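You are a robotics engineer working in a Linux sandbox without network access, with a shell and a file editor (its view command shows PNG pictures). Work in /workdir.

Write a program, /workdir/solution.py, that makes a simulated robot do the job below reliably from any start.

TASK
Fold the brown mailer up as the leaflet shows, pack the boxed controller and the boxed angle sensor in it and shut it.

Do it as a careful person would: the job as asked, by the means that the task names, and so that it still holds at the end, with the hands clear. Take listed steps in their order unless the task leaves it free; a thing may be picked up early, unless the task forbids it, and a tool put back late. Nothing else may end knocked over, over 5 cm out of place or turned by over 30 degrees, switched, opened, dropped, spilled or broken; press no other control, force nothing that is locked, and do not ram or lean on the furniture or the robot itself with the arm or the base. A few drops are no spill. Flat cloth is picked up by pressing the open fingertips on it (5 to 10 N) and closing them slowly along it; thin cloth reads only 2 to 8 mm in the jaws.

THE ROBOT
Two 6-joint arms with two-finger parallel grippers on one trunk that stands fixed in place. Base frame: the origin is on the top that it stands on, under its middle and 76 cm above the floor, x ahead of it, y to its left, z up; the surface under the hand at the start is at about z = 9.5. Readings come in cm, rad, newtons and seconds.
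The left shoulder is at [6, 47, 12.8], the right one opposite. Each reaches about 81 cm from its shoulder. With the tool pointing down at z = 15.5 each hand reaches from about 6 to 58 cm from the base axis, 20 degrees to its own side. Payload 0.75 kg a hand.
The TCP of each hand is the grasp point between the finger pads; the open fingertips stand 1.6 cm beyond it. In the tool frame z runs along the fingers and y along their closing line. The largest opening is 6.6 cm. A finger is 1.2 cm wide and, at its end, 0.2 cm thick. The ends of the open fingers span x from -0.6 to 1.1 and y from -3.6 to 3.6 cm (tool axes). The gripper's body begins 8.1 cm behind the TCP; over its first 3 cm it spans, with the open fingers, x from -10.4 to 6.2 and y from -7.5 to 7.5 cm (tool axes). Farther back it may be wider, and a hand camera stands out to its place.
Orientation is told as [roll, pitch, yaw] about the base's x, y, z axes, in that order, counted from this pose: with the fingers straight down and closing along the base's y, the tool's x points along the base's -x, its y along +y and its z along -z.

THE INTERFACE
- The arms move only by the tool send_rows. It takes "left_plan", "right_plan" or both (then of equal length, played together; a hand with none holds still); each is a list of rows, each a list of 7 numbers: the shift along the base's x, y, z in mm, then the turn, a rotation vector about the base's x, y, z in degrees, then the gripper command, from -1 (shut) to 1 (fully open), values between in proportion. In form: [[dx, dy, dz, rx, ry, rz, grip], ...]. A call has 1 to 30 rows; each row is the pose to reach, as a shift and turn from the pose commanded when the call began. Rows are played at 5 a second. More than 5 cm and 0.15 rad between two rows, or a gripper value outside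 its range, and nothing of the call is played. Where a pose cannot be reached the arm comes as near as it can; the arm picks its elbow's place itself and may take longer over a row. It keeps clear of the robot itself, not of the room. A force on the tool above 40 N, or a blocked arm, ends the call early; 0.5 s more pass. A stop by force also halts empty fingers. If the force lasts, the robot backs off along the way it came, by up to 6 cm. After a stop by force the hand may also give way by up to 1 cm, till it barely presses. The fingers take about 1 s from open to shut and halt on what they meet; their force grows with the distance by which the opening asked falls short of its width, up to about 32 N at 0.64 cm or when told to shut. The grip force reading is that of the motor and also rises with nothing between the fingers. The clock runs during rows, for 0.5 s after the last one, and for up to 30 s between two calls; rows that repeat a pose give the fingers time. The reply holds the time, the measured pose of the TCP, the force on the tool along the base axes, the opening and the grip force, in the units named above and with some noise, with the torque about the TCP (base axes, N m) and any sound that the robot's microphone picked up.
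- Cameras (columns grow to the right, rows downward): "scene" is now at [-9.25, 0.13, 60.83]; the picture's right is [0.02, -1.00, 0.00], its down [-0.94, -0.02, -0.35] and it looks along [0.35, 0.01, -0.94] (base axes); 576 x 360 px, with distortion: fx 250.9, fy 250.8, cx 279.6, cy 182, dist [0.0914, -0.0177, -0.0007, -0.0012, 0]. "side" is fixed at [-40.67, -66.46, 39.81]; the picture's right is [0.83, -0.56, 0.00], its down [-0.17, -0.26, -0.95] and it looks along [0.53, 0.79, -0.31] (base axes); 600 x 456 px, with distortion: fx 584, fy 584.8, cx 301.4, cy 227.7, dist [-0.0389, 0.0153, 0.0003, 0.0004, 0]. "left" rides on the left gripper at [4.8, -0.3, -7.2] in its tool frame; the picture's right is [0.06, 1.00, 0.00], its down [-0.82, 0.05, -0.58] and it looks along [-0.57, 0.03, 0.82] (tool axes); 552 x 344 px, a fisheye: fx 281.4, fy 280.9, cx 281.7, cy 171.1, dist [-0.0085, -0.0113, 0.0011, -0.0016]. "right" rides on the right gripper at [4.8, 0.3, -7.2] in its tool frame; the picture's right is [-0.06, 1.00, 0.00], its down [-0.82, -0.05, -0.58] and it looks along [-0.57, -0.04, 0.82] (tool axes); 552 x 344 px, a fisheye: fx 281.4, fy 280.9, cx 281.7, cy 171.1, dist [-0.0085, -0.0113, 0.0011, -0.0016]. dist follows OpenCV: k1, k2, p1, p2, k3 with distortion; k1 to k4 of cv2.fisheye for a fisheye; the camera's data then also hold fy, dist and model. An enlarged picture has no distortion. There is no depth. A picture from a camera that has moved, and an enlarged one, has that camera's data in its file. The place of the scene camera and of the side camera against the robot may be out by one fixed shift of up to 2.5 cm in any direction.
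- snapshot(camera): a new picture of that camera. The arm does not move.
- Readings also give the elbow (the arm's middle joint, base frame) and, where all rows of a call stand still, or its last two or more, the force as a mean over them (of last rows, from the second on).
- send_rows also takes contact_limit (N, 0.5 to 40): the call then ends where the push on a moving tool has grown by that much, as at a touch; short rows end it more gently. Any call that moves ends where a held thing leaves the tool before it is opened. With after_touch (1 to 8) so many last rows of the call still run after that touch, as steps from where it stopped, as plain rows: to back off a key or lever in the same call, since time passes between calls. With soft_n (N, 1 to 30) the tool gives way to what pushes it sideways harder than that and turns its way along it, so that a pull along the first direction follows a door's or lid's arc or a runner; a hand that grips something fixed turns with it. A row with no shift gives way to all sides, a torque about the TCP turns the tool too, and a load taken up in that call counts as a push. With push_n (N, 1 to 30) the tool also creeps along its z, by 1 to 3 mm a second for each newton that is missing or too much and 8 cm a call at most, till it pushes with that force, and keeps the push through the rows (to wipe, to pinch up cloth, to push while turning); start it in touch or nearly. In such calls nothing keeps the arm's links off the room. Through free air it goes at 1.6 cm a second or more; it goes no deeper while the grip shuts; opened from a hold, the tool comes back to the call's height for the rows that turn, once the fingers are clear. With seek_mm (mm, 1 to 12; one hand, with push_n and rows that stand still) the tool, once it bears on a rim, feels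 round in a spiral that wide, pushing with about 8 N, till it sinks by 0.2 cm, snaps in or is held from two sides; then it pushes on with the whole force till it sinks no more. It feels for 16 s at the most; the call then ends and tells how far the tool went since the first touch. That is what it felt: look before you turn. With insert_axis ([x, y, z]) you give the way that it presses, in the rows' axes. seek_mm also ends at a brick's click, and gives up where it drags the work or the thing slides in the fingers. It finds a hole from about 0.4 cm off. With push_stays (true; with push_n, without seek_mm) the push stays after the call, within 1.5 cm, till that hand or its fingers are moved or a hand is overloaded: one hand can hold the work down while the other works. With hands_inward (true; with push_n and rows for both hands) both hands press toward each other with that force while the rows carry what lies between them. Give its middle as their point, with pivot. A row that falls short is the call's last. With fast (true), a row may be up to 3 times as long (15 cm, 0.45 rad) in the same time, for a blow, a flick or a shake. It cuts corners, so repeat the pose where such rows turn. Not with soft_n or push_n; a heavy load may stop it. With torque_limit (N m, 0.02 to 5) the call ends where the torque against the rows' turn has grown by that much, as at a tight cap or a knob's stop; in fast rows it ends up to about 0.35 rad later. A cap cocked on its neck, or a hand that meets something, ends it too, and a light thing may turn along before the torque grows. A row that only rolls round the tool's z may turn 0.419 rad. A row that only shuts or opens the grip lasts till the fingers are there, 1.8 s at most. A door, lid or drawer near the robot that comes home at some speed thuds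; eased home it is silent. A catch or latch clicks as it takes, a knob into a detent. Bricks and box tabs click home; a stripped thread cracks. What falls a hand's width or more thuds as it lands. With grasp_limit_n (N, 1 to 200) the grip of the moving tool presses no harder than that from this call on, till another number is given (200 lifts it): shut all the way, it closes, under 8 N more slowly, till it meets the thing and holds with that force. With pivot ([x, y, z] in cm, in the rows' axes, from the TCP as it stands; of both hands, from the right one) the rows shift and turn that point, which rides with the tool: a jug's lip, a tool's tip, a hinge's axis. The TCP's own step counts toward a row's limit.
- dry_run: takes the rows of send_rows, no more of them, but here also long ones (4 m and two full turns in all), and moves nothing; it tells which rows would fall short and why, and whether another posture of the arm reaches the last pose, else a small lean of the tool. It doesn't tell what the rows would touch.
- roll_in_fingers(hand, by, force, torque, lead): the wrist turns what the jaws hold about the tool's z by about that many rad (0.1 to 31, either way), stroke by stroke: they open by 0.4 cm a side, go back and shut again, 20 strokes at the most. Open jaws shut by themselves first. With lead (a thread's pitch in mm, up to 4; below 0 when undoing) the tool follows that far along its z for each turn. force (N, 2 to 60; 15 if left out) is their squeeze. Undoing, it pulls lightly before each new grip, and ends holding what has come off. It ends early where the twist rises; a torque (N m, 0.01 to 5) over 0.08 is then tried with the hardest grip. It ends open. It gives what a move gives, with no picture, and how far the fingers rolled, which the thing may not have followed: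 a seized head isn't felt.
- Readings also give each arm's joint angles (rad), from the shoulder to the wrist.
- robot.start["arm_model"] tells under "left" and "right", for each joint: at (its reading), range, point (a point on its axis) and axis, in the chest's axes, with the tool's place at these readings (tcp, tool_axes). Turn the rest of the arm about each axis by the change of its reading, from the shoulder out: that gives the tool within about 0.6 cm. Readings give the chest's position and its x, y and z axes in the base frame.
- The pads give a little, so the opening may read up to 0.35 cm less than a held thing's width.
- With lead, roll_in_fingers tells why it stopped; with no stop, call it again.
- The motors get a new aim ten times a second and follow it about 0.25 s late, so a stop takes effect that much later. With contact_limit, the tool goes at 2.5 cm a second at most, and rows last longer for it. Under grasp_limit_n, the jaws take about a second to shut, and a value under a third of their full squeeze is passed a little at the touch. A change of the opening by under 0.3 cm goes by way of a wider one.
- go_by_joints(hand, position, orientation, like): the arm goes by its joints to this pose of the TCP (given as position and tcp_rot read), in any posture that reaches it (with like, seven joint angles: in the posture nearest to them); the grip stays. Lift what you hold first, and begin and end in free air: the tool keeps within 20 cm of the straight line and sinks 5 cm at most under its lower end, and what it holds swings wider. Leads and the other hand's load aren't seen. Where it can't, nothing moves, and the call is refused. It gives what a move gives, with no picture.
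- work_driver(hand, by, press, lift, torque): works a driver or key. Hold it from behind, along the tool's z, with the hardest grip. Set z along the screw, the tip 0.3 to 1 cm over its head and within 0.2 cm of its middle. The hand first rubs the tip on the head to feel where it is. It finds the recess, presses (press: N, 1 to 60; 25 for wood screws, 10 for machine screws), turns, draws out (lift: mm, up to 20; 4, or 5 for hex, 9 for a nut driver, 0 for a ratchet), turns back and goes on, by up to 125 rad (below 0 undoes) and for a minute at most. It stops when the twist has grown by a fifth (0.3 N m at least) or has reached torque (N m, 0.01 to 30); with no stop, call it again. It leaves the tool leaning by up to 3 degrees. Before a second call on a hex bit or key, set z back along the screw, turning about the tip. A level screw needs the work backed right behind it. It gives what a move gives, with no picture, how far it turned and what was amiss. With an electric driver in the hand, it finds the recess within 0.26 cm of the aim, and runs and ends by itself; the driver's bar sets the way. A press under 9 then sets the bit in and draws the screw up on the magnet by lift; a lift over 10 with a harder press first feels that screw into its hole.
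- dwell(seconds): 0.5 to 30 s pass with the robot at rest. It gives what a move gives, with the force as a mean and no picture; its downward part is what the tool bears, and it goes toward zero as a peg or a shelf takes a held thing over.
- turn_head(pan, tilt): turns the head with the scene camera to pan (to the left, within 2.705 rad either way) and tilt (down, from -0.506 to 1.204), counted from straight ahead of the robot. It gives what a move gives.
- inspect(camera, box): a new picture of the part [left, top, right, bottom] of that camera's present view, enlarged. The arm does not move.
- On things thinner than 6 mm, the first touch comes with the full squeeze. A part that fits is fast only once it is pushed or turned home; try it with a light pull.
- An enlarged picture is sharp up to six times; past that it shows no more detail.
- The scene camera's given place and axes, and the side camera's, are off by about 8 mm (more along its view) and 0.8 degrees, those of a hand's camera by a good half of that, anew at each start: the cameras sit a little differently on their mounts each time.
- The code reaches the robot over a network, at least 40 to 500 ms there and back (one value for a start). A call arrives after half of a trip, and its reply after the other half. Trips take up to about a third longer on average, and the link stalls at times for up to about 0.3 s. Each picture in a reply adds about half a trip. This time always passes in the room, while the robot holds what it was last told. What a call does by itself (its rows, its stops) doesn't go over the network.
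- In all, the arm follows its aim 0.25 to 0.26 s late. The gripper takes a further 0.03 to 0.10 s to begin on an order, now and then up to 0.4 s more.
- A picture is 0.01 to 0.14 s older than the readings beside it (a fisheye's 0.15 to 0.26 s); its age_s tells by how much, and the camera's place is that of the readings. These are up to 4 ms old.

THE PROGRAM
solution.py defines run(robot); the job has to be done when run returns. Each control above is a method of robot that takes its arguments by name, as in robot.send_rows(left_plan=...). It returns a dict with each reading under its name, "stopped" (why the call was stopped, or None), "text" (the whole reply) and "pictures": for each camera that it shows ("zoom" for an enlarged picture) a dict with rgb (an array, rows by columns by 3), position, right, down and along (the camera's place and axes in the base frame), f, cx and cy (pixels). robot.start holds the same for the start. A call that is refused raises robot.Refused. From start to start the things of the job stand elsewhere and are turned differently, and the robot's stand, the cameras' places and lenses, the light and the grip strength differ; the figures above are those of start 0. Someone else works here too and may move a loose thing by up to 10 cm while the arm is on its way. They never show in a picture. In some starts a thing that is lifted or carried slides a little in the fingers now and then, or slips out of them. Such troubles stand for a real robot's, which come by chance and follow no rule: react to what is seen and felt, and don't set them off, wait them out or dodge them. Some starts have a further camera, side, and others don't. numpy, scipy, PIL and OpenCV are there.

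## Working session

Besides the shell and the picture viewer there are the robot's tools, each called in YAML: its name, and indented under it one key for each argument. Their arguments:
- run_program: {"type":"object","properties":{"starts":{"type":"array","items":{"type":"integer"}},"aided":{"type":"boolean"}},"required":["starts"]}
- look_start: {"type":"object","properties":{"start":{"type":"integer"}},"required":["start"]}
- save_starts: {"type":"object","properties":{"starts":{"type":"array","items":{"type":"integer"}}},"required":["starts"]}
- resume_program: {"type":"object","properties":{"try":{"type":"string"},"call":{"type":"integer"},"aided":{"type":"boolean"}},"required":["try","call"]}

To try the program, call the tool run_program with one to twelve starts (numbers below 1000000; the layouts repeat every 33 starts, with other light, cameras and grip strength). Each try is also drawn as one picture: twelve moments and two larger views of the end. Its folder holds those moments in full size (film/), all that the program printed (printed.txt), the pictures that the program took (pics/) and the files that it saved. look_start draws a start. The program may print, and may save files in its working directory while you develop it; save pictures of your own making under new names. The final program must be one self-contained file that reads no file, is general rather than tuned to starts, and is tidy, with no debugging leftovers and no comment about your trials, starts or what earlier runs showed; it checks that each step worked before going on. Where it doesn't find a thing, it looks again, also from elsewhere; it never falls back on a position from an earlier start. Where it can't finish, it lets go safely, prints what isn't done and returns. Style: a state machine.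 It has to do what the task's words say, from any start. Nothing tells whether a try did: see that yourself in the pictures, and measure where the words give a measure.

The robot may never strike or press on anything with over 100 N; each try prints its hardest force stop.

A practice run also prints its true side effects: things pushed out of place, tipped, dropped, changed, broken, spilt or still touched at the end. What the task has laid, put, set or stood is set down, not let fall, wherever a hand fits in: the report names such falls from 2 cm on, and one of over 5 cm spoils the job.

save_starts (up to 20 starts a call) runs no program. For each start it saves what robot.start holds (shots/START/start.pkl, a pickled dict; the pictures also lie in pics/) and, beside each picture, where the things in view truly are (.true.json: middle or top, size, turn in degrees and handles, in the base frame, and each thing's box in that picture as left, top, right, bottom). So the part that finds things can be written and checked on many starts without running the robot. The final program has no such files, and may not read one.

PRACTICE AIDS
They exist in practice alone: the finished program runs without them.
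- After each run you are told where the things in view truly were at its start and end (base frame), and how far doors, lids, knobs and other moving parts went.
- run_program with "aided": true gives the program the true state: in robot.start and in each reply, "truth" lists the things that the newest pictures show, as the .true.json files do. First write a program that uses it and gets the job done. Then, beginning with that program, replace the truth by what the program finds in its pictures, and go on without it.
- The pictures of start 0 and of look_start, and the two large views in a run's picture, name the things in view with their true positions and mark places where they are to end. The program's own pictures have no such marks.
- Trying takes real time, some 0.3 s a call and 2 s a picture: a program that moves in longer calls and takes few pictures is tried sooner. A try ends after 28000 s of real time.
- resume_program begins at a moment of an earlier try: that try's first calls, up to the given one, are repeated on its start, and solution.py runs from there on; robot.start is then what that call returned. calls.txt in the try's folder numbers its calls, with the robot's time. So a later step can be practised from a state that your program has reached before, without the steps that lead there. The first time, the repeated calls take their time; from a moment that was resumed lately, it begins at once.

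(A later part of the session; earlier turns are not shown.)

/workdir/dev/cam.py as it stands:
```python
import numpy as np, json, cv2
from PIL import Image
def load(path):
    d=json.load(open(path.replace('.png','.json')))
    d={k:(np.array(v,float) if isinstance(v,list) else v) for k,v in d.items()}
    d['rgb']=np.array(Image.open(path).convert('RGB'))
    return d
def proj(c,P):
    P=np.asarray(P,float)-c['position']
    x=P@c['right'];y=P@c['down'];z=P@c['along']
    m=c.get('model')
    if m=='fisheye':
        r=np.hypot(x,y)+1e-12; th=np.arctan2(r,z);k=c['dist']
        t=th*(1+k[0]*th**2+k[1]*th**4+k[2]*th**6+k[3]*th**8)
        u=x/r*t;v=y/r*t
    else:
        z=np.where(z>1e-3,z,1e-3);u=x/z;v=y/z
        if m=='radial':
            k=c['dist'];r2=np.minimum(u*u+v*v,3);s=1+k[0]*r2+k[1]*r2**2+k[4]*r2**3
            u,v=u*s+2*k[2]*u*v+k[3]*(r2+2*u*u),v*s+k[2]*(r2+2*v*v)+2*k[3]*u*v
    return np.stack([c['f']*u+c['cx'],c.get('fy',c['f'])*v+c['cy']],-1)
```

```bash
cd /workdir && cat dev/sim.py dev/devtail.py dev/build.py dev/par.sh dev/tr.py dev/fr.py dev/lk.py; ls runs start0 start0/pics
```

```text
"""local replica: python3 dev/sim.py START [START...] runs solution.py, writes /tmp/sim/*.png"""
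import sys,pickle,os,json,glob,time,itertools,copy
import numpy as np,mujoco,cv2
from scipy.spatial import ConvexHull
from scipy.spatial.transform import Rotation as Rot
sys.path.insert(0,'/workdir/dev')
from geo import *
exec(open('/workdir/dev/lib0.py').read().split('class Bot')[0]); exec(open('/workdir/dev/kin.py').read())
from cam import proj
EDGES=dict(enumerate([-7.8,-8.6,-8.8,-7.8,-7.4,-12.8,-7,-7.6,-6.8,-8.6,-12.2,-9.2,-12.2,-12.4,-8.2,-14.2,-8.2,-9,-10.6,-12.2,-9.2,-8.6,-8.6,-6.8,-7.2,-7.2,-8.6,-12.2,-8.6,-7.8,-8.6,-8.4,-7.2])); MY=1.2; LAY={11:(26,7),20:(26,7),24:(26,7),32:(26,7),15:(22,3),5:(23,-2),10:(23,-2),12:(23,-2),13:(23,-2),19:(23,-2),27:(23,-2)}
def S(a): return ' '.join('%.6g'%x for x in np.ravel(a))
def box(x,y,z): return np.array(list(itertools.product(x,y,z)),float)
def finger(s):
    return np.array([(c+x*w,s*y,z+.02) for z,c,w,ys in ((0,.42,.5,(0,.17)),(-2.62,.45,1.0,(0,1.3)),(-3.7,.4,1.5,(.3,1.9)),(-5.8,.3,2.4,(.48,2.5)),(-8.7,0,2.0,(.7,2.65))) for y in ys for x in(-1,1)])
HAND={'rail':np.r_[box((-2.1,2.1),(-7.5,7.5),(-8.7,-11.5)),box((-3.3,3.3),(-2,2),(-11,-11.5))],'eye':box((2,6.2),(-.8,.8),(-8.7,-10.7)),
      'motor':box((-3.6,1.6),(-1.5,1.5),(-11.5,-15)),'d405':np.array([(x,y,z) for x,z in((-3.6,-12),(-3.6,-15),(-6.7,-15.3),(-10.9,-13.2),(-10,-10.6)) for y in(-2.3,2.3)])}
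def ab(k): return ''.join(w[0] for w in k.split()).upper()+'i'*('wing' in k) if k in [p[0] for p in PANELS] else k.replace('left ','l').replace('right ','r').replace('finger','f').replace('boxed ','')
class Sim:
    class Refused(Exception): pass
    def __init__(s,n,pose=None,angles=None,seed=0,err=1):
        st=s.start=pickle.load(open('/workdir/shots/%d/start.pkl'%n,'rb')); T={}
        for f in glob.glob('/workdir/shots/%d/pics/*.true.json'%n):
            t=json.load(open(f)); T.update({x['name']:x for x in (t if isinstance(t,list) else t['things'])})
        s.L={}; s.meshes={}; s.n=n; s.frames=[]; s.hits={}
        def mesh(name,P,attr):
            s.meshes[name]=np.asarray(P,float)/100; return '<geom name="%s" type="mesh" mesh="%s" %s/>'%(name,name,attr)
        card='contype="1" conaffinity="3" density="225" friction="0.45" rgba=".75 .58 .38 1"'
        def slab(name,poly,o):
            return mesh(name,[(u-o[0],v-o[1],z) for u,v in poly for z in(-.1,.1)],card)
        def kids(par,o):
            x=''
            for nm,p,piv,ax,poly in PANELS:
                if p!=par: continue
                P=np.array(poly); L=np.ptp(P[np.abs((P-piv)@[ax[1],ax[0]])<1e-6]@ax)/100
                x+='<body name="%s" pos="%s"><joint name="%s" axis="%s" stiffness="%g" damping="%g" frictionloss="%g" armature="2e-5" range="-1.2 %g"/>%s%s</body>'%(nm,S(np.r_[np.subtract(piv,o),0]/100),nm,S([*ax,0]),MY*L/.14,0.04*L,0.1*MY*L,1.9 if 'top' in nm else 3.05,slab(nm,poly,piv),kids(nm,piv)); s.L[nm]=L
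            return x
        m=T['brown mailer']; c,yaw=(m['centre'],m['yaw']) if pose is None else (pose[:2],pose[2])
        w='<body name="floor" pos="%s" euler="0 0 %g"><freejoint/>%s%s</body>'%(S([c[0]/100,c[1]/100,.001]),np.radians(yaw),slab('floor',FLOOR,(0,0)),kids(None,(0,0)))
        for nm,col in (('boxed controller','.1 .1 .6'),('boxed angle sensor','.9 .8 .1')):
            t=T[nm]; h=np.array(t['size'])/2
            w+='<body name="%s" pos="%s" euler="0 0 %g"><freejoint/>%s</body>'%(nm,S(np.array([*t['centre'][:2],h[2]])/100),np.radians(t['yaw']),mesh(nm,box(*[(-a,a) for a in h]),'contype="1" conaffinity="3" density="600" friction="0.5" rgba="%s 1"'%col))
        cyl=lambda a,b,r:np.array([np.array(p)+r*A(np.cos(t),np.sin(t),0) for p in(a,b) for t in np.arange(10)*np.pi/5])
        lg=LAY.get(n,(27,-2)); lf=EDGES[n]+45
        fx='contype="4" conaffinity="0" rgba=".3 .3 .4 1" margin="0" gap="0.01"'
        w+=mesh('postfoot',cyl((0,0,.4),(0,0,5),4.5),fx)+mesh('postclamp',cyl((0,0,5),(0,0,11),3.8),fx)+mesh('post',cyl((0,0,10),(-11,0,58),2.2),fx)
        w+=mesh('lbase',cyl((6,47,.4),(6,47,2),10),fx)+mesh('lbase2',cyl((6,47,2),(6,47,15),6.5),fx)+mesh('shelf',box((lg[0]-2,55),(-45,lg[1]+1),(8,9.5)),fx)+mesh('shelfleg',cyl((*lg,0),(*lg,8),1.2),fx)
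        w+=mesh('leaflet',[(x,y,z) for x,z in((lf,0),(lf+12,26.5),(lf+19,0)) for y in(12,52)],fx)
        act=''
        for h in SH:
            sg=SG[h]; ar='contype="2" conaffinity="7" rgba=".25 .25 .25 1" mass="0.05"'
            rod=lambda a,b,r:np.array([np.array(p)+r*np.array(d) for p in(a,b) for d in np.r_[np.eye(3),-np.eye(3),box((-1,1),(-1,1),(-1,1))*.577]])
            J=lambda i,ax:'<joint name="%s%d" axis="%s" armature="%g" damping="%g"/>'%(h,i,S(ax),[.3,.5,.4,.05,.05,.02][i],[14,70,60,3,10,3][i])
            hand=''.join(mesh(h+' '+k,P,ar+' margin="0" gap="0.006"') for k,P in HAND.items())
            for f in(1,-1): hand+='<body gravcomp="1"><joint name="%sf%d" type="slide" axis="0 %d 0" range="0 0.033" armature="0.3" damping="40"/>%s</body>'%(h,f,f,mesh(h+' finger%d'%f,finger(f),ar+' friction="0.9" priority="1" condim="4"'))
            w+=('<body gravcomp="1" pos="%s">%s<inertial pos="0 0 0" mass=".1" diaginertia="1e-3 1e-3 1e-3"/><body gravcomp="1">%s%s<body gravcomp="1" pos=".06 0 .3" euler="0 -1.570796 0">%s%s<body gravcomp="1" pos=".3 0 0">%s%s<body gravcomp="1">%s%s<body gravcomp="1" name="%s" pos=".216 0 0" euler="0 1.570796 0">%s%s</body></body></body></body></body></body>'
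               %(S(SH[h]/100),J(0,[0,0,sg]),J(1,[0,1,0]),mesh(h+' upper',rod((0,0,12),(3,0,30),2.5),ar),J(2,[0,1,0]),mesh(h+' fore',rod((0,0,0),(20,0,0),2.5),ar),J(3,[sg,0,0]),mesh(h+' roll',rod((-9,0,0),(0,0,0),3),ar),J(4,[0,1,0]),mesh(h+' wrist',rod((0,0,0),(5,0,0),3.0),ar),h,J(5,[0,0,sg]),hand))
            act+=''.join('<position joint="%s%d" kp="%g"/>'%(h,i,k) for i,k in enumerate((140,700,600,30,100,30)))+''.join('<position joint="%sf%d" kp="5000" forcerange="-32 32"/>'%(h,f) for f in(1,-1))
        xml='<mujoco><compiler angle="radian" autolimits="true"/><option timestep="0.0025" integrator="implicitfast" cone="elliptic" impratio="10" noslip_iterations="0" tolerance="1e-6"><flag multiccd="enable"/></option><default><geom solref="0.005 1" solimp="0.98 0.995 0.001"/></default><asset>%s</asset><worldbody><geom name="table" type="box" size=".5 .8 .02" pos="EDGE 0 -.02" contype="3" conaffinity="3" friction="0.45"/>%s</worldbody><actuator>%s</actuator><equality>%s</equality></mujoco>'%(''.join('<mesh name="%s" vertex="%s"/>'%(k,S(v)) for k,v in s.meshes.items()),w,act,''.join('<weld name="w%s" body1="%s" body2="floor" active="false" solref="0.006 1" torquescale="1" solimp="0.95 0.99 0.001"/><joint joint1="%sf1" joint2="%sf-1"/>'%(h,h,h,h) for h in SH))
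        m=s.m=mujoco.MjModel.from_xml_string(xml.replace('EDGE',str(.5+EDGES.get(n,-11)/100))); d=s.d=mujoco.MjData(m)
        s.names=[p[0] for p in PANELS]; s.hq=np.array([m.joint(k).qposadr[0] for k in s.names]); s.hj=np.array([m.joint(k).id for k in s.names]); s.My=np.array([MY*s.L[k] for k in s.names])
        s.aq={h:np.array([m.joint('%s%d'%(h,i)).qposadr[0] for i in range(6)]) for h in SH}; s.ac={'left':0,'right':8}
        s.cmd={}; s.g={h:1. for h in SH}; s.qc={}; s.qp={}; s.lim={h:32 for h in SH}; s.r=dict(st); s.r['text']=''; s.rng=np.random.default_rng(seed*100+n)
        s.zero={}; s.mount={k:(s.rng.normal(0,.35*err*(2.5 if k=='scene' else 1),3),rv(np.radians(s.rng.normal(0,.4*err,3)))) for k in('left','right','scene')}; s.sound=''
        for h in SH:
            w=np.r_[0,0,0,np.radians(s.rng.normal(0,2.2*err,3))]; p,R=fk(h,ik(h,A(20,-15*SG[h],10),R0)); q=ik(h,p,R)
            Jm=np.array([(fk(h,q+1e-4*e)[0]-p)/1e-4 for e in np.eye(6)]).T; w[:3]=-np.linalg.solve(Jm[:,:3],Jm@w+s.rng.normal(0,.3*err,3)); s.zero[h]=w
            q=jq(st,h); d.qpos[s.aq[h]]=q+w; s.qc[h]=q.copy(); s.qp[h]=q.copy(); s.cmd[h]=fk(h,q)
            for f in(1,-1): d.qpos[m.joint('%sf%d'%(h,f)).qposadr[0]]=.033
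        for k,a in (angles or {}).items(): i=m.joint(k).qposadr[0]; d.qpos[i]=m.qpos_spring[i]=np.radians(a)
        s.hull={}
        for g in range(1,m.ngeom):
            k=m.geom_dataid[g]; V=m.mesh_vert[m.mesh_vertadr[k]:][:m.mesh_vertnum[k]].astype(float); H=ConvexHull(V); s.hull[g]=(V,H.simplices,H.equations)
        s.gn=[m.geom(g).name for g in range(m.ngeom)]; s.watch=np.array([[s.watched(a,b) for b in s.gn] for a in s.gn]); s.f1={h:m.joint(h+'f1').qposadr[0] for h in SH}
        s.own={h:np.array([k.startswith(h) and k not in s.names for k in s.gn]) for h in SH}
        s.Ff={h:np.zeros(3) for h in SH}; s.locked=set(); s.peak=0; s.step(0.05); st['truth']=s.truth()
    def crease(s):
        q=s.d.qpos[s.hq]; y=.14; r=s.m.qpos_spring[s.hq]; e=y+np.abs(r)*.82
        r=np.where(q-r>e,np.where(r>=0,.55*(q-y),q-e),r); r=np.minimum(r,q+np.minimum(e,.56))
        s.m.qpos_spring[s.hq]=r; s.m.jnt_stiffness[s.hj]=s.My/(y+np.abs(r)*.82)
    def play(s,h,qc):
        p,R,e,w=fk(h,s.qp[h],True); r=np.hypot(*(0.5*(p+w)-SH[h])[:2])
        c,w=A(0,0.5*r,4.5,-1.5,3,0)*1e-3,A(3,5+0.27*r,8.5,2.5,4,3)*1e-3
        s.qp[h]=np.clip(s.qp[h],qc+c-w,qc+c+w); return s.qp[h]
    def step(s,T,to=None):
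        m,d=s.m,s.d; n=max(1,int(round(T/0.02))); fr={h:s.qc[h].copy() for h in SH}
        for i in range(n):
            for h in SH:
                if to and h in to: s.qc[h]=fr[h]+(to[h]-fr[h])*(i+1)/n
                k=s.ac[h]; d.ctrl[k:k+6]=s.play(h,s.qc[h])+s.zero[h]; now=d.qpos[s.f1[h]]
                want=0.0165*(s.g[h]+1)-(0.007 if s.g[h]<-0.99 else 0); cur=d.ctrl[k+6] if d.time>0 else want
                d.ctrl[k+6:k+8]=max(cur+np.clip(want-cur,-.0007,.0007),now-(3 if d.eq_active[m.equality('w'+h).id] else s.lim[h])/5000); s.weld(h,want,now)
            for j in range(2):
                mujoco.mj_step(m,d,4); s.crease()
            for h in SH: s.Ff[h]=0.7*s.Ff[h]+0.3*s.force1(h)
            if i%5: continue
            a=s.angles()
            for sd in('left','right'):
                t=a[sd+' outer wall']+a[sd+' wall top']+a[sd+' inner wall']
                if t>250:
                    b=d.body(sd+' inner wall'); tip=b.xpos+b.xmat.reshape(3,3)@A(.0603*SG[sd],0,0); f=d.body('floor'); l=f.xmat.reshape(3,3).T@(tip-f.xpos); e=SG[sd]*.0763-l[0]
                    if abs(e)<.0015 and sd not in s.locked: s.locked.add(sd); s.sound='a click'
                    if sd in s.locked:
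                        for k,v in((' outer wall',90),(' wall top',90),(' inner wall',90)): jt=m.joint(sd+k); jt.range[:]=np.radians([v-2,v+2])
            G=d.contact.geom; D=d.contact.dist
            for j in np.nonzero(s.watch[G[:,0],G[:,1]])[0]:
                k=(s.gn[G[j,0]],s.gn[G[j,1]]); E=s.hits.setdefault(k,[])
                if not E or d.time-E[-1][2]>1.5: E.append([9,d.time,0])
                E[-1][0]=min(E[-1][0],D[j]*100); E[-1][2]=d.time
    def watched(s,a,b):
        isr=lambda x:x.split()[0] in SH and x not in s.names
        if not(isr(a) or isr(b)) or (isr(a) and isr(b) and a.split()[0]==b.split()[0]): return False
        if ('finger' in a or 'finger' in b) and not(isr(a) and isr(b)) and not any(x.startswith(('post','lbase','shelf','leaf')) for x in(a,b)): return False
        return not('left upper' in(a,b) and 'lbase2' in(a,b))
    def angles(s): return dict(zip(s.names,np.degrees(s.d.qpos[s.hq]).round(1)))
    def truth(s):
        o=[]
        for nm,b in(('brown mailer','floor'),('boxed controller',)*2,('boxed angle sensor',)*2):
            B=s.d.body(b); R=B.xmat.reshape(3,3)
            o.append(dict(name=nm,centre=(B.xpos*100).round(1).tolist(),yaw=round(float(np.degrees(np.arctan2(R[1,0],R[0,0]))),1),tilt=round(float(np.degrees(np.arccos(min(1,R[2,2])))))))
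        return o+[dict(name='brown mailer '+k,now=float(v)) for k,v in s.angles().items()]
    def force(s,h): return s.Ff[h]
    def weld(s,h,want,now):
        m,d=s.m,s.d; e=m.equality('w'+h).id
        if want>now-.001+(.0005 if d.eq_active[e] else 0) : d.eq_active[e]=0; return
        if d.eq_active[e] or now>.0017: return
        N=[{s.gn[a],s.gn[b]} for (a,b),x in zip(d.contact.geom,d.contact.dist) if x<0]
        for k in s.names:
            if {k,h+' finger1'} in N and {k,h+' finger-1'} in N:
                a,b=d.body(h),d.body(k); Ra,Rb=a.xmat.reshape(3,3),b.xmat.reshape(3,3); p=a.xpos-.008*Ra[:,2]
                if abs(Rb[:,2]@Ra[:,1])<.997: continue
                m.eq_obj2id[e]=b.id; m.eq_data[e,:3]=Rb.T@(p-b.xpos); m.eq_data[e,3:6]=Ra.T@(p-a.xpos); m.eq_data[e,6:10]=np.roll(Rot.from_matrix(Ra.T@Rb).as_quat(),1); d.eq_active[e]=1
    def pinch(s,h):
        if s.d.eq_active[s.m.equality('w'+h).id]: return True
        N=[(s.gn[a],s.gn[b]) for (a,b),x in zip(s.d.contact.geom,s.d.contact.dist) if x<0]
        return all(any(h+f in p and (p[0] in s.names or p[1] in s.names) for p in N) for f in(' finger1',' finger-1'))
    def force1(s,h):
        m,d=s.m,s.d; F=np.zeros(3); f=np.zeros(6)
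        G=d.contact.geom; sg=s.own[h][G[:,1]]*1.-s.own[h][G[:,0]]
        for i in np.nonzero(sg)[0]: mujoco.mj_contactForce(m,d,i,f); F+=sg[i]*d.contact.frame[i].reshape(3,3).T@f[:3]
        return F
    def out(s,stop=None,text=''):
        r=s.r; r['time_s']=round(s.d.time,2); r['stopped']=stop; r['text']=text+s.sound; s.sound=''; r['truth']=s.truth()
        for h in SH:
            q=s.d.qpos[s.aq[h]]-s.zero[h]; p,R=fk(h,q); F=s.force(h); s.peak=max(s.peak,np.linalg.norm(F))
            r[h+'_position']=p.round(2).tolist(); r[h+'_tcp_rot']=Rot.from_matrix(R@R0).as_euler('xyz').tolist(); r[h+'_joint angles']=np.insert(q,2,0).tolist()
            r[h+'_ft_force']=F.round(1).tolist(); r[h+'_torque']=[0,0,0]; r[h+'_grip_width']=round(200*s.d.qpos[s.m.joint(h+'f1').qposadr[0]],2); r[h+'_grip_width']=round(r[h+'_grip_width']+0.2*(r[h+'_grip_width']<.13 and s.pinch(h)),2); r[h+'_finger_force']=round(abs(s.d.actuator_force[s.ac[h]+6]),1)
        return dict(r)
    def go_by_joints(s,hand,position,orientation,like=None):
        p,R=np.array(position),Rot.from_euler('xyz',orientation).as_matrix()@R0; s.cmd[hand]=(p,R)
        q=ik(hand,p,R,s.qc[hand] if like is None else np.delete(like,2)); s.step(0.3+np.abs(q-s.qc[hand]).max()/1.5,{hand:q}); s.step(0.5); return s.out()
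    def send_rows(s,left_plan=None,right_plan=None,grasp_limit_n=None,push_n=None,fast=False,**k):
        P={h:np.array(pl,float) for h,pl in(('left',left_plan),('right',right_plan)) if pl is not None}; c0=dict(s.cmd)
        for h,a in P.items():
            if grasp_limit_n: s.lim[h]=min(32,grasp_limit_n)
            a=np.r_[np.zeros((1,7)),a]; Rs=[rv(np.radians(x[3:6])) for x in a]
            if len(a)>31 or np.linalg.norm(np.diff(a[:,:3],axis=0),axis=1).max()>(150 if fast else 50) or max(np.linalg.norm(logR(x@y.T)) for x,y in zip(Rs,Rs[1:]))>(.45 if fast else .15): raise s.Refused('row too long')
        stop=None; creep={h:0 for h in P}
        for i in range(len(next(iter(P.values())))):
            to={}
            for h,a in P.items():
                z=s.cmd[h][1][:,2]
                if push_n: f=-s.force(h)@z; creep[h]+=0.3 if f<0.3 else np.clip(0.02*(push_n+2-f),-.15,.15)
< truncated lines 163-191 >
...)
        for g,(V,F,E) in s.hull.items():
            nm=s.gn[g]
            if nm in(name+' eye',name+' rail'): continue
            R=s.d.geom_xmat[g].reshape(3,3); o=s.d.geom_xpos[g]*100; Q=V@R.T*100+o; z=(Q-p)@B[:,2]
            if z.max()<.3: continue
            x0,y0,x1,y1=0,0,W,H
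            if z.min()>.3:
                uv=proj(cc,np.r_[Q,(Q[F[:,0]]+Q[F[:,1]])/2,(Q[F[:,1]]+Q[F[:,2]])/2,(Q[F[:,0]]+Q[F[:,2]])/2]); x0,y0=np.maximum(uv.min(0).astype(int)-8,0); x1,y1=np.minimum(uv.max(0).astype(int)+9,[W,H])
            elif nm not in s.names+['floor'] and 'finger' not in nm: continue
            if x1<=x0 or y1<=y0: continue
            E=np.unique(E.round(5),axis=0); N=(E[:,:3]@R.T).astype(np.float32); dd=(N@(p-o)+E[:,3]*100).astype(np.float32); den=D[y0:y1,x0:x1]@N.T; t=-dd/np.where(den==0,1e-9,den)
            te=np.where(den<0,t,-1e9); i=te.argmax(-1); te=te.max(-1); k=(te<np.where(den>0,t,1e9).min(-1))&(te>0)&(te<Zb[y0:y1,x0:x1])
            card=nm in s.names or nm=='floor'; col=A(172,132,90) if card else 200*s.m.geom_rgba[g,:3] if 'boxed' in nm else A(190,188,180) if nm in('leaflet','shelf') else A(45,44,42)
            sh=(0.72+0.28*N[:,2]+0.08*N[:,0])*(np.where(np.abs(N@s.d.xmat[s.m.geom_bodyid[g]].reshape(3,3)[:,2])<.5,.45,1) if card else 1)
            Zb[y0:y1,x0:x1][k]=te[k]; im[y0:y1,x0:x1][k]=sh[i[k]][:,None]*col
        return dict(c,rgb=np.clip(cv2.GaussianBlur(im,(0,0),.7)+s.rng.normal(0,1.5,im.shape),0,255).astype(np.uint8))
    def snapshot(s,camera): return dict(pictures={camera:s.render(*s.camera(camera),camera)},truth=s.truth(),text='',stopped=None)
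    def inspect(s,camera,box):
        c,W,H,p,B=s.camera(camera); k=min(W/(box[2]-box[0]),H/(box[3]-box[1])); z={a:c[a] for a in('position','right','down','along')}
        z.update(f=c['f']*k,cx=(c['cx']-box[0])*k,cy=(c['cy']-box[1])*k)
        return dict(pictures=dict(zoom=s.render(z,int((box[2]-box[0])*k),int((box[3]-box[1])*k),p,B,camera)),truth=s.truth(),text='',stopped=None)
    def draw(s,fr,az=-150,el=35,at=(6,17,6),scale=7.5,size=(360,300),bare=0):
        t,X,M=fr[:3]; a,e=np.radians([az,el]); al=-A(np.cos(e)*np.cos(a),np.cos(e)*np.sin(a),np.sin(e)); ri=np.cross(al,[0,0,1]); ri/=np.linalg.norm(ri); dn=np.cross(al,ri); B=np.stack([ri,dn,al],1)
        W,H=size; im=np.full((H,W,3),225,np.uint8); Z=np.full((H,W),1e9); ID=np.zeros((H,W),int); yy,xx=np.mgrid[:H,:W]
        for g,(V,F,E) in s.hull.items():
            nm=s.m.geom(g).name
            if nm in('shelf','leaflet','lbase2','shelfleg') or nm.split()[-1] in('upper','fore')+('post','postclamp','rail','d405','motor','wrist','roll','eye')*bare: continue
            R=M[g].reshape(3,3); P=((V@R.T+X[g])*100-at)@B*scale+[W/2,H/2,0]; N=E[:,:3]@R.T
            for f,n in zip(F,N):
                nb=n@B
                if nb[2]>-0.02: continue
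                p=P[f]; x0,y0=np.maximum(p[:,:2].min(0).astype(int),0); x1,y1=np.minimum(p[:,:2].max(0).astype(int)+2,[W,H])
                if x1<=x0 or y1<=y0: continue
                mk=np.zeros((y1-y0,x1-x0),np.uint8); cv2.fillConvexPoly(mk,((p[:,:2]-[x0,y0])*16).astype(np.int32),1,8,4)
                z=np.clip(p[0,2]-(nb[0]*(xx[y0:y1,x0:x1]-p[0,0])+nb[1]*(yy[y0:y1,x0:x1]-p[0,1]))/nb[2],p[:,2].min(),p[:,2].max()); k=(mk>0)&(z<Z[y0:y1,x0:x1])
                col=s.m.geom_rgba[g,:3]*(A(1.2,1.2,2) if nm.startswith('left') and nm not in s.names else A(2,1.2,1.2) if nm.startswith('right') and nm not in s.names else 1)
                Z[y0:y1,x0:x1][k]=z[k]; ID[y0:y1,x0:x1][k]=g; im[y0:y1,x0:x1][k]=np.clip(255*col*(0.75+0.45*n@A(-.3,-.45,.84)),0,255)
        im[1:,1:][(ID[1:,1:]!=ID[:-1,1:])|(ID[1:,1:]!=ID[1:,:-1])]=40
        cv2.putText(im,'%.1f'%t,(4,16),0,0.5,(200,0,0)); return im
    def film(s,times,name='/tmp/m.png',cols=4,views=(dict(),)):
        T=np.array([f[0] for f in s.frames]); ims=[s.draw(s.frames[np.abs(T-t).argmin()],**v) for t in times for v in views]
        while len(ims)%cols: ims.append(ims[0]*0)
        cv2.imwrite(name,np.vstack([np.hstack(ims[i:i+cols]) for i in range(0,len(ims),cols)])[...,::-1])
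    def report(s):
        print('start',s.n,'t %.0f'%s.d.time,'peak %.0f'%s.peak,s.truth()[0],' '.join('%s %.0f'%(''.join(w[0] for w in k.split()).upper()+'i'*('wing' in k),v) for k,v in s.angles().items() if abs(v)>2),s.locked)
        for k,v in s.hits.items(): print('  near','/'.join(k),'; '.join('%.1f @%.0f-%.0f'%tuple(e) for e in v))
def play(n,stop=None,resume=None,state=None,X=None,pre=None,**k):
    """resume: name of a state reached in the last replica run of this start (its last occurrence, or name:index)"""
    from build import build
    D='/tmp/sim/%d'%n; os.makedirs(D,exist_ok=True); os.chdir(D); build(STOP=stop,STATE=state,OUT=D+'/s.py',X=X); G={}; exec(compile(open(D+'/s.py').read(),D+'/s.py','exec'),G); s=Sim(n,**k); s.kept=[]
    if resume:
        K=pickle.load(open('kept.pkl','rb')); nm,_,j=resume.partition(':'); i=[i for i,x in enumerate(K) if x[1]==nm][int(j or -1)]; s.kept=K[:i]; s.restore(K[i][2]); G['RESUME']=lambda r:D+'/state.pkl'
    if pre: pre(s,G)
    s.t0=s.d.time; G['run'](s); pickle.dump(s.kept,open('kept.pkl','wb')); s.report(); return s
def _keep(s,t,name):
    m,d=s.m,s.d; s.kept.append((t,name,copy.deepcopy((d.time,d.qpos,d.qvel,d.ctrl,m.qpos_spring,m.jnt_stiffness,m.jnt_range,s.cmd,s.g,s.qc,s.qp,s.lim,s.locked,d.eq_active,m.eq_data,m.eq_obj2id))))
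def _restore(s,k):
    m,d=s.m,s.d; d.time,d.qpos[:],d.qvel[:],d.ctrl[:],m.qpos_spring[:],m.jnt_stiffness[:],m.jnt_range[:],s.cmd,s.g,s.qc,s.qp,s.lim,s.locked,d.eq_active[:],m.eq_data[:],m.eq_obj2id[:]=copy.deepcopy(k); mujoco.mj_forward(m,d); s.start=dict(s.out(),pictures=s.start['pictures'])
Sim.keep=_keep; Sim.restore=_restore
if __name__=='__main__':
    kw=dict(a.split('=') for a in sys.argv[1:] if '=' in a); view={k:eval(kw.pop(k)) for k in('az','el','at','scale') if k in kw}; T=kw.pop('t',None)
    for k in('seed','err'):
        if k in kw: kw[k]=eval(kw[k])
    for n in [a for a in sys.argv[1:] if '=' not in a]:
        t=time.time(); s=play(int(n),**kw); print(''.join(l[:190]+'\n' for l in open('log.txt').read().splitlines() if l.strip(' ~^') and not l.startswith(('    ','  File')) and 'Traceback' not in l and 'resumed' not in l),end=''); s.film(np.linspace(*(eval(T) if T else (s.t0,s.d.time)),13)[1:],views=(view,)); pickle.dump((s.frames),open('frames.pkl','wb')); print('%.0f s'%(time.time()-t))


# ======== development harness (not part of the final program)
import pickle, glob, os, time, traceback
np.set_printoptions(precision=2, suppress=True, linewidth=170)
class Tap:
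    def __init__(s, r): s.r = r; s.start = r.start; s.Refused = r.Refused; s.t = r.start['time_s']; s.truth = {}; s.n = 0; s.f = open('log.txt', 'w'); s.note(r.start)
    def note(s, rep):
        s.t = rep.get('time_s', s.t)
        if rep.get('truth') and rep.get('pictures'): s.truth.update({t['name']: dict(t, t=s.n) for t in rep['truth'] if 'boxed' in t['name'] or 'mailer' in t['name']})
        ex = [l for l in rep.get('text', '').split('\n') if l and not l.startswith(('left_', 'right_', 'time_s', 'chest', 'head', 'left joints', 'right joints', 'stops so'))]
        if ex and 'left_position' in rep: s.say('TEXT', ex)
    def say(s, *a): print('%.0f #%d' % (s.t, s.n), *a, file=s.f, flush=True)
    def __getattr__(s, k):
        def f(**a):
            s.n += 1; rep = getattr(s.r, k)(**a); s.note(rep); return rep
        return f
def short(n): return ''.join(w[0] for w in n.split()).upper() + ('i' if 'wing' in n else '')
def compare(tap, m, tag, since=0):
    T = {k: v for k, v in tap.truth.items() if v['t'] > since}; t = T.get('brown mailer')
    o = 'at %s yaw %.1f' % (m.origin, m.yaw) + (' err %s %.1f tilt %s' % (m.origin - t['centre'], wrap(m.yaw - t['yaw']), t['tilt']) if t else '')
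    for n, a in m.fold.items():
        b = T.get('brown mailer ' + n, {}).get('now')
        if abs(a) > 4 or (b is not None and abs(b) > 4): o += ' %s %.0f' % (short(n), a) + ('' if b is None else '/%.0f' % b)
    tap.say(tag, o)
def run(robot):
    tap = Tap(robot); job, state = Job(tap), 'wake'; S = {}; t0 = time.time(); G = globals(); os.makedirs('looks', exist_ok=True)
    def pack(): return copy.deepcopy((state, tap.n, {k: v for k, v in job.__dict__.items() if k not in ('robot', 'hands', 'eyes')}, job.hands.arms, {k: v for k, v in job.eyes.__dict__.items() if k not in ('robot', 'hands') and not callable(v)}))
    class P(pickle.Pickler):
        def reducer_override(s, o): return (dict, ([('__c', type(o).__name__), ('d', {k: v for k, v in o.__dict__.items() if k != 'layers'})],)) if type(o).__name__ in ('Mailer', 'Arm', 'Pose', 'View') else NotImplemented
    def thaw(o):
        if isinstance(o, dict) and '__c' in o: x = object.__new__(G[o['__c']]); x.__dict__.update(thaw(o['d'])); return x
        return {k: thaw(v) for k, v in o.items()} if isinstance(o, dict) else type(o)(thaw(v) for v in o) if isinstance(o, (list, tuple)) else o
    if tap.t > 0.2:
        S = pickle.load(open(RESUME(robot) if callable(RESUME) else '/workdir/runs/%s/state.pkl' % RESUME, 'rb')); k = max(k for k in S if k <= tap.t + 0.3); S = {a: thaw(b) for a, b in S.items() if a <= k}
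        state, tap.n, a, arms, e = copy.deepcopy(S[k]); job.__dict__.update(a); job.hands.arms.update(arms); job.eyes.__dict__.update(e); state = STATE or state
        tap.say('resumed', k, state)
    G['SAY'] = tap.say
    def show(tag, *hs):
        for h in hs or HANDS:
            a = job.hands[h]; tap.say(' ', tag, h[0], 'tip', a.pose.tip, 'err', a.pose.tip - a.aim.tip, 'rot', turn_vector(a.pose.axes @ a.aim.axes.T), 'F', a.force, 'w', a.width)
    G['SHOW'] = show
    refine = job.eyes.refine
    def refined(m, views, *a, **k):
        r = refine(m, views, *a, **k); compare(tap, r[0], '  look %d %.2f' % r[1:3], tap.n - len(views) - 1)
        P(open('looks/%03d.pkl' % tap.n, 'wb')).dump(dict(prior=m, views=views, args=a, found=r[0], truth={k: v for k, v in tap.truth.items() if v['t'] >= tap.n - len(views)})); return r
    job.eyes.refine = refined
    try:
        while state != 'done' and (state != STOP):
            S[tap.t] = pack(); tap.say('STATE', state)
            if hasattr(type(robot), 'keep'): robot.keep(tap.t, state)
            state = job.step(state) if hasattr(job, 'step') else getattr(job, state)()
        S[tap.t] = pack(); tap.say('END', state, 'cpu %.0f' % (time.time() - t0))
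        if hasattr(type(robot), 'keep'): robot.keep(tap.t, state)
    except Exception:
        tb = traceback.format_exc().splitlines(); m = 'EXC %s | %s' % (tb[-1], ' > '.join(l.split('line ')[1].replace(', in ', ':') for l in tb if l.startswith('  File'))); tap.say(m); hasattr(type(robot), 'keep') or print(m)
    finally:
        P(open('state.pkl', 'wb')).dump(S); tap.f.close()
"""build.py [final] [STOP=state] [RESUME=run] [STATE=state] [OUT=path] [X=extra file]"""
import sys,glob
def build(final=False,STOP=None,RESUME=None,STATE=None,OUT='/workdir/solution.py',X=None):
    s='\n'.join(open(f).read() for f in sorted(glob.glob('/workdir/src/*.py')))
    if final: s=''.join(l for l in s.splitlines(True) if not l.strip().startswith(('SAY(','SHOW(')))
    else: s+=open('/workdir/dev/devtail.py').read()+'STOP=%r; RESUME=%r; STATE=%r\n'%(STOP,RESUME,STATE)+(open(X).read() if X else '')
    open(OUT,'w').write(s)
if __name__=='__main__': build('final' in sys.argv,**dict(a.split('=') for a in sys.argv[1:] if '=' in a))
#!/bin/bash
# par.sh "18 15" args... : replica runs two at a time -> /tmp/oN
S=$1; shift; echo $S | tr ' ' '\n' | OMP_NUM_THREADS=1 OPENBLAS_NUM_THREADS=1 xargs -P2 -I{} sh -c "python3 /workdir/dev/sim.py {} $* > /tmp/o{} 2>&1"
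for n in $S; do grep "^start\|near\|EXC\|Error" /tmp/o$n | cut -c1-330; done
"""tr.py N t0 t1 step ANGLES [hand]"""
import sys,pickle,numpy as np
np.set_printoptions(precision=1,suppress=True,floatmode='fixed')
F=pickle.load(open('/tmp/sim/%s/frames.pkl'%sys.argv[1],'rb')); h=sys.argv[6] if len(sys.argv)>6 else 'left'
for f in [f for f in F if float(sys.argv[2])<=f[0]<=float(sys.argv[3])][::int(sys.argv[4])]:
    d=f[3]; print('%.1f'%f[0],d['o'],'%.0f t%.0f'%(d['yaw'],d['tilt']),' '.join('%s %.0f'%(k,d['a'][k]) for k in sys.argv[5].split(',')),'tip',d['tip'][h],'F',d['F'][h],' '.join(c for c in d['c'] if h[0]+'f' in c or 'f1' not in c and 'f-1' not in c))
"""fr.py N t1,t2,.. [az= el= at= scale= az2= el2= c=] : frames of the last replica run -> /tmp/m.png"""
import sys,pickle
sys.path.insert(0,'/workdir/dev')
from sim import *
n=int(sys.argv[1]); s=Sim(n); s.frames=pickle.load(open('/tmp/sim/%d/frames.pkl'%n,'rb'))
kw={k:eval(v) for k,v in (a.split('=') for a in sys.argv[3:])}; c=kw.pop('c',3); v2={k[:-1]:kw.pop(k) for k in list(kw) if k.endswith('2')}
T=eval(sys.argv[2]) if ':' not in sys.argv[2] else np.linspace(*map(float,sys.argv[2].split(':')[:2]),int(sys.argv[2].split(':')[2]))
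s.film(np.atleast_1d(T),cols=c,views=(kw,dict(kw,**v2)) if v2 else (kw,))
"""lk.py DIR call [call...] [k=scale] [prior] : overlays of saved looks -> /tmp/m.png"""
import sys
exec(open('/workdir/dev/v.py').read())
def thaw(o):
    if isinstance(o,dict) and '__c' in o:
        x=object.__new__(globals()[o['__c']]); x.__dict__.update(thaw(o['d']))
        if o['__c']=='View':
            y=View(dict(position=x.position,right=x.axes[:,0],down=x.axes[:,1],along=x.axes[:,2],f=1,cx=0,cy=0,rgb=x.rgb)); x.layers=y.layers
        return x
    return {k:thaw(v) for k,v in o.items()} if isinstance(o,dict) else type(o)(thaw(v) for v in o) if isinstance(o,(list,tuple)) else o
def getlook(d,n):
    d=d if d.startswith('/') else '/tmp/sim/'+d if d.isdigit() else '/workdir/runs/'+d
    f=glob.glob(d+'/looks/%03d.pkl'%int(n))+glob.glob(d+'/looks_%03d.pkl'%int(n))+glob.glob(d+'/%03d.pkl'%int(n))
    return thaw(pickle.load(open(f[0],'rb')))
if __name__=='__main__':
    kw=dict(a.split('=') for a in sys.argv[2:] if '=' in a); ims=[]
    for n in [a for a in sys.argv[2:] if a.isdigit()]:
        L=getlook(sys.argv[1],n)
        for v in L['views']:
            k=float(kw.get('w',460))/v.size[0]
            ims.append(cv2.resize(np.ascontiguousarray(v.rgb),None,fx=k,fy=k,interpolation=cv2.INTER_AREA) if 'raw' in sys.argv else overlay(L['prior' if 'prior' in sys.argv else 'found'],v,k,text=n))
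    save(ims,min(len(ims),int(kw.get('c',2))))
runs:
003_start6
004_start1
005_start21
006_start21
007_start6
008_start18
009_start18
010_start18
011_start18
012_start18
013_start18
014_start18
015_start18
016_start18
017_start18
018_start18
019_start18
020_start1
020_start18
020_start21
020_start6
021_start18
021_start6
022_start18
022_start21
022_start6
023_start0
024_start25
024_start6
025_start13
025_start16
025_start31
026_start1
026_start13
027_start13
028_start13
029_start13
030_start18
030_start6
031_start18
032_start18
032_start6

start0:
pics

start0/pics:
000_left.json
000_left.png
000_right.json
000_right.png
000_scene.json
000_scene.png
000_side.json
000_side.png
```

```bash
cd /workdir && sed -n 163,191p dev/sim.py | cut -c1-260; ls runs/032_start18 runs/032_start18/film runs/032_start18/pics | head -80; cat runs/032_start18/log.txt | cut -c1-220 | tail -40
```

```text
                s.cmd[h]=(c0[h][0]+a[i,:3]/10+creep[h]*z,rv(np.radians(a[i,3:6]))@c0[h][1]); to[h]=ik(h,*s.cmd[h],s.qc[h]); s.g[h]=a[i,6]
            s.step(max(0.2,max(np.abs(to[h]-s.qc[h]).max() for h in to)/2),to); s.snap()
            if max(np.linalg.norm(s.force(h)) for h in SH)>45:
                stop='force'
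                for h in P: s.qc[h]=s.d.qpos[s.aq[h]]-s.zero[h]; s.cmd[h]=fk(h,s.qc[h])
                break
        s.step(0.5); s.snap(); return s.out(stop)
    def snap(s):
        B=s.d.body('floor'); R=B.xmat.reshape(3,3); cs=sorted({'/'.join(ab(s.gn[g]) for g in G) for G,x in zip(s.d.contact.geom,s.d.contact.dist) if x<0 and 'table' not in (s.gn[G[0]],s.gn[G[1]])})
        s.frames.append((s.d.time,s.d.geom_xpos.copy(),s.d.geom_xmat.copy(),dict(o=B.xpos*100,yaw=np.degrees(np.arctan2(R[1,0],R[0,0])),tilt=np.degrees(np.arccos(min(1,R[2,2]))),a={ab(k):v for k,v in s.angles().items()},tip={h:(s.d.body(h).xpos+s.d.body(h).xma
    def turn_head(s,**k): s.step(0.5); return s.out()
    def dwell(s,seconds): s.step(min(seconds,1)); return s.out()
    def camera(s,name):
        c={k:v for k,v in s.start['pictures'][name].items() if k!='rgb'}; H,W=s.start['pictures'][name]['rgb'].shape[:2]; sh,ro=s.mount[name]
        if name=='scene': p,B=c['position'],np.stack([c['right'],c['down'],c['along']],1); return c,W,H,p+sh,B@ro
        mp=A(4.8,.3*SG[name],-7.2); mB=Rot.from_matrix([[-.06*SG[name],-.8167,-.574],[.9982,-.049*SG[name],-.0345*SG[name]],[0,-.575,.818]]).as_matrix(); q=s.d.qpos[s.aq[name]]
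        p,R=fk(name,q-s.zero[name]); c['position']=p+R@mp; c['right'],c['down'],c['along']=(R@mB).T; p,R=fk(name,q)
        return c,W,H,p+R@(mp+sh),R@mB@ro
    def render(s,c,W,H,p,B,name):
        u,v=np.meshgrid((np.arange(W)-c['cx'])/c['f'],(np.arange(H)-c['cy'])/c.get('fy',c['f'])); k=c.get('dist')
        if c.get('model')=='fisheye':
            r=np.hypot(u,v)+1e-9; t=r.copy()
            for i in range(5): t=r/np.polyval([*k[::-1],1],np.minimum(t,1.4)**2)
            D=np.stack([u/r*np.sin(t),v/r*np.sin(t),np.cos(t)],-1)
        else:
            if k is not None: u,v=cv2.undistortPoints(np.stack([u,v],-1).reshape(-1,1,2),np.eye(3),np.array(k)).reshape(H,W,2).transpose(2,0,1)
            D=np.stack([u,v,1+0*u],-1)
        D=(D@B.T).astype(np.float32); Zb=np.where(D[...,2]<-.01,-p[2]/np.minimum(D[...,2],-.01),1e3); on=(p[0]+Zb*D[...,0]>EDGES[s.n])&(Zb<500)
        im=np.where(on[...,None],A(182,176,168),A(135,130,124)); Zb=np.where(on,Zb,1e3); cc=dict(c,position=p,right=B[:,0],down=B[:,1],along=B[:,2])
runs/032_start18:
calls.txt
film
film.png
log.txt
looks
pics
printed.txt
solution.py
state.pkl

runs/032_start18/film:
00_0s.png
01_16s.png
02_34s.png
03_52s.png
04_69s.png
05_88s.png
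06_106s.png
07_129s.png
08_159s.png
09_192s.png
10_217s.png
11_249s.png

runs/032_start18/pics:
000_left.json
000_left.png
000_right.json
000_right.png
000_scene.json
000_scene.png
000_side.json
000_side.png
007_scene.json
007_scene.png
008_zoom.json
008_zoom.png
010_left.json
010_left.png
013_left.json
013_left.png
015_left.json
015_left.png
018_left.json
018_left.png
023_right.json
023_right.png
026_right.json
026_right.png
029_right.json
029_right.png
033_zoom.json
033_zoom.png
034_scene.json
034_scene.png
037_zoom.json
037_zoom.png
045_zoom.json
045_zoom.png
048_zoom.json
048_zoom.png
056_zoom.json
056_zoom.png
060_zoom.json
060_zoom.png
065_zoom.json
065_zoom.png
074_zoom.json
074_zoom.png
080_zoom.json
080_zoom.png
094_zoom.json
094_zoom.png
098_zoom.json
098_zoom.png
111_zoom.json
111_zoom.png
116_zoom.json
116_zoom.png
71 #36 STATE bring_to_edge
74 #39   look 294 0.88 at [ 0.64 19.66  0.1 ] yaw -68.8 err [-0.66 -0.24  0.  ] 1.2 tilt 0
79 #41   press l tip [ 4.08 20.74  0.22] err [ 0.18 -0.19  0.27] rot [-0.06 -0.12 -0.22] F [-0.4  2.8 17.4] w 0.0
81 #42   dragged l tip [ 1.78 20.53  0.25] err [ 0.17 -0.21  0.3 ] rot [-0.3  -0.3  -0.22] F [2.2 3.6 1.3] w 0.0
84 #45   look 302 0.87 at [-1.49 19.45  0.1 ] yaw -69.3 err [-0.69 -0.25  0.  ] 0.7 tilt 0
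84 #45 STATE bring_to_edge
84 #45 STATE fold_front
88 #48   look 374 0.91 at [-1.49 19.46  0.1 ] yaw -69.3 err [-0.69 -0.24 -0.  ] 0.7 tilt 0
95 #50   hold l tip [-9.52 19.74  2.63] err [-0.02  0.1  -0.05] rot [ 0.28 -0.62  0.03] F [-3.1 -3.6  0. ] w 0.24
98 #52   look 279 0.93 at [-1.19 19.51  0.28] yaw -69.4 err [-0.69 -0.29  0.18] 0.6 tilt 0 FW 90/85
98 #52   hold l tip [-7.18 20.54  4.47] err [-0.03 -0.1   0.17] rot [ 0.08 -0.45 -0.06] F [-0.5 -3.3  4.9] w 0.2
120 #58   look 386 0.96 at [10.93 22.39  0.1 ] yaw 89.8 err [-0.77 -0.01  0.  ] 0.8 tilt 0 FW 67/67
120 #58 STATE fold_back
129 #63   look 373 0.94 at [10.92 22.38  0.1 ] yaw 89.8 err [-0.78 -0.02  0.  ] 0.8 tilt 0 FW 67/67
133 #65   press r tip [9.52 6.11 0.07] err [0.16 0.23 0.58] rot [ 0.58  0.08 -0.43] F [ 0.8 -2.1  8.1] w 0.0
144 #68   145 l tip [22.2  18.14 10.48] err [ 0.05 -0.2   0.01] rot [-0.03  0.05  0.07] F [-0.9 -0.1  2.2] w 0.01
144 #68   145 r tip [9.6  6.17 0.08] err [0.23 0.29 0.58] rot [ 0.7   0.42 -0.85] F [ 0.6 -1.6 10.2] w 0.0
158 #75   look 262 0.94 at [11.39 22.35  0.1 ] yaw 88.5 err [-0.81 -0.05 -0.  ] 1.5 tilt 0 FW 67 BW 67/66
158 #75 STATE turn_to_left_side
163 #78   look 265 0.94 at [11.39 22.35  0.1 ] yaw 88.4 err [-0.81 -0.05 -0.  ] 1.4 tilt 0 FW 67/67 BW 67/66
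169 #80   hold l tip [17.49 25.15  2.88] err [-0.12 -0.03 -0.21] rot [ 0.05  0.01 -0.33] F [ 0.5 -0.5  2.2] w 0.13
182 #84 STATE hold_for_side
190 #89   look 329 0.93 at [ 7.48 17.16  0.1 ] yaw -7.8 err [-0.62 -0.04  0.  ] 1.2 tilt 0 FW 66/67 BW 62/61
194 #91   hold r tip [10.51 10.83  3.03] err [-0.1   0.3  -0.05] rot [ 0.26  0.14 -0.06] F [-0.1 -3.2  0.1] w 0.15
196 #92   bear r tip [10.46 11.    2.89] err [-0.15  0.47  0.91] rot [ 1.18  0.18 -0.06] F [-0.8 -2.3 15. ] w 0.15
196 #93   look 335 0.92 at [ 7.52 17.78  0.1 ] yaw -8.3 err [-0.68 -0.12  0.  ] 0.7 tilt 0 FW 65/65 BW 61/61
196 #93 STATE fold_ears
207 #97   ear l tip [ 1.24 16.28  2.19] err [-0.07 -0.07 -0.02] rot [ 0.07  0.39 -0.06] F [0.6 3.8 2.4] w 3.57
207 #97   ear r tip [10.47 11.    2.86] err [-0.14  0.47  0.88] rot [ 1.48  0.14 -0.24] F [ 0.2 -0.9 10.1] w 0.16
210 #100   look 399 0.91 at [ 7.59 17.87  0.09] yaw -8.8 err [-0.71 -0.13 -0.01] 1.2 tilt 0 FW 64/64 BW 60/61 LFE 74/77
217 #102   ear l tip [ 2.07 21.46  2.29] err [-0.66  0.22  0.04] rot [-0.76  0.71  0.33] F [-12.    1.5   3.4] w 3.69
217 #102   ear r tip [11.47 10.86  2.86] err [0.86 0.34 0.88] rot [ 1.42  0.08 -1.32] F [ 4.6 -2.5 13.2] w 0.14
220 #105   look 477 0.93 at [ 8.71 17.82  0.09] yaw -10.4 err [-0.69 -0.08 -0.01] 0.6 tilt 0 FW 64/64 BW 66/67 LFE 74/72 LBE 51/51
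220 #105 STATE raise_side
236 #110   up l tip [ 3.83 18.76 13.27] err [ 0.05  0.04 -0.12] rot [ 0.5   0.06 -0.33] F [-3.4 -3.3  0.2] w 6.59
236 #110   up r tip [11.58 11.56  2.78] err [0.16 0.33 1.02] rot [ 1.15 -0.3  -0.24] F [-1.1 -1.8 11.9] w 0.15
238 #113   look 355 0.73 at [ 8.82 18.87  0.11] yaw -11.6 err [-0.88  0.17  0.01] 0.4 tilt 0 FW 60/62 BW 56/51 L -4 LFE 74/77 LBE 52/51 LOW 32/40 LIW 21/1
238 #113 STATE roll_side
249 #115 TEXT ['stopped in row 30 (left hand): the held thing left the tool; the commanded pose is now the measured one']
249 #115 EXC <run_path>.Failed: the move was stopped: stopped in row 30 (left hand): the held thing left the tool; the commanded pose is now the measured one | 1172:run > 1093:roll_side > 596:move > 615:play
```

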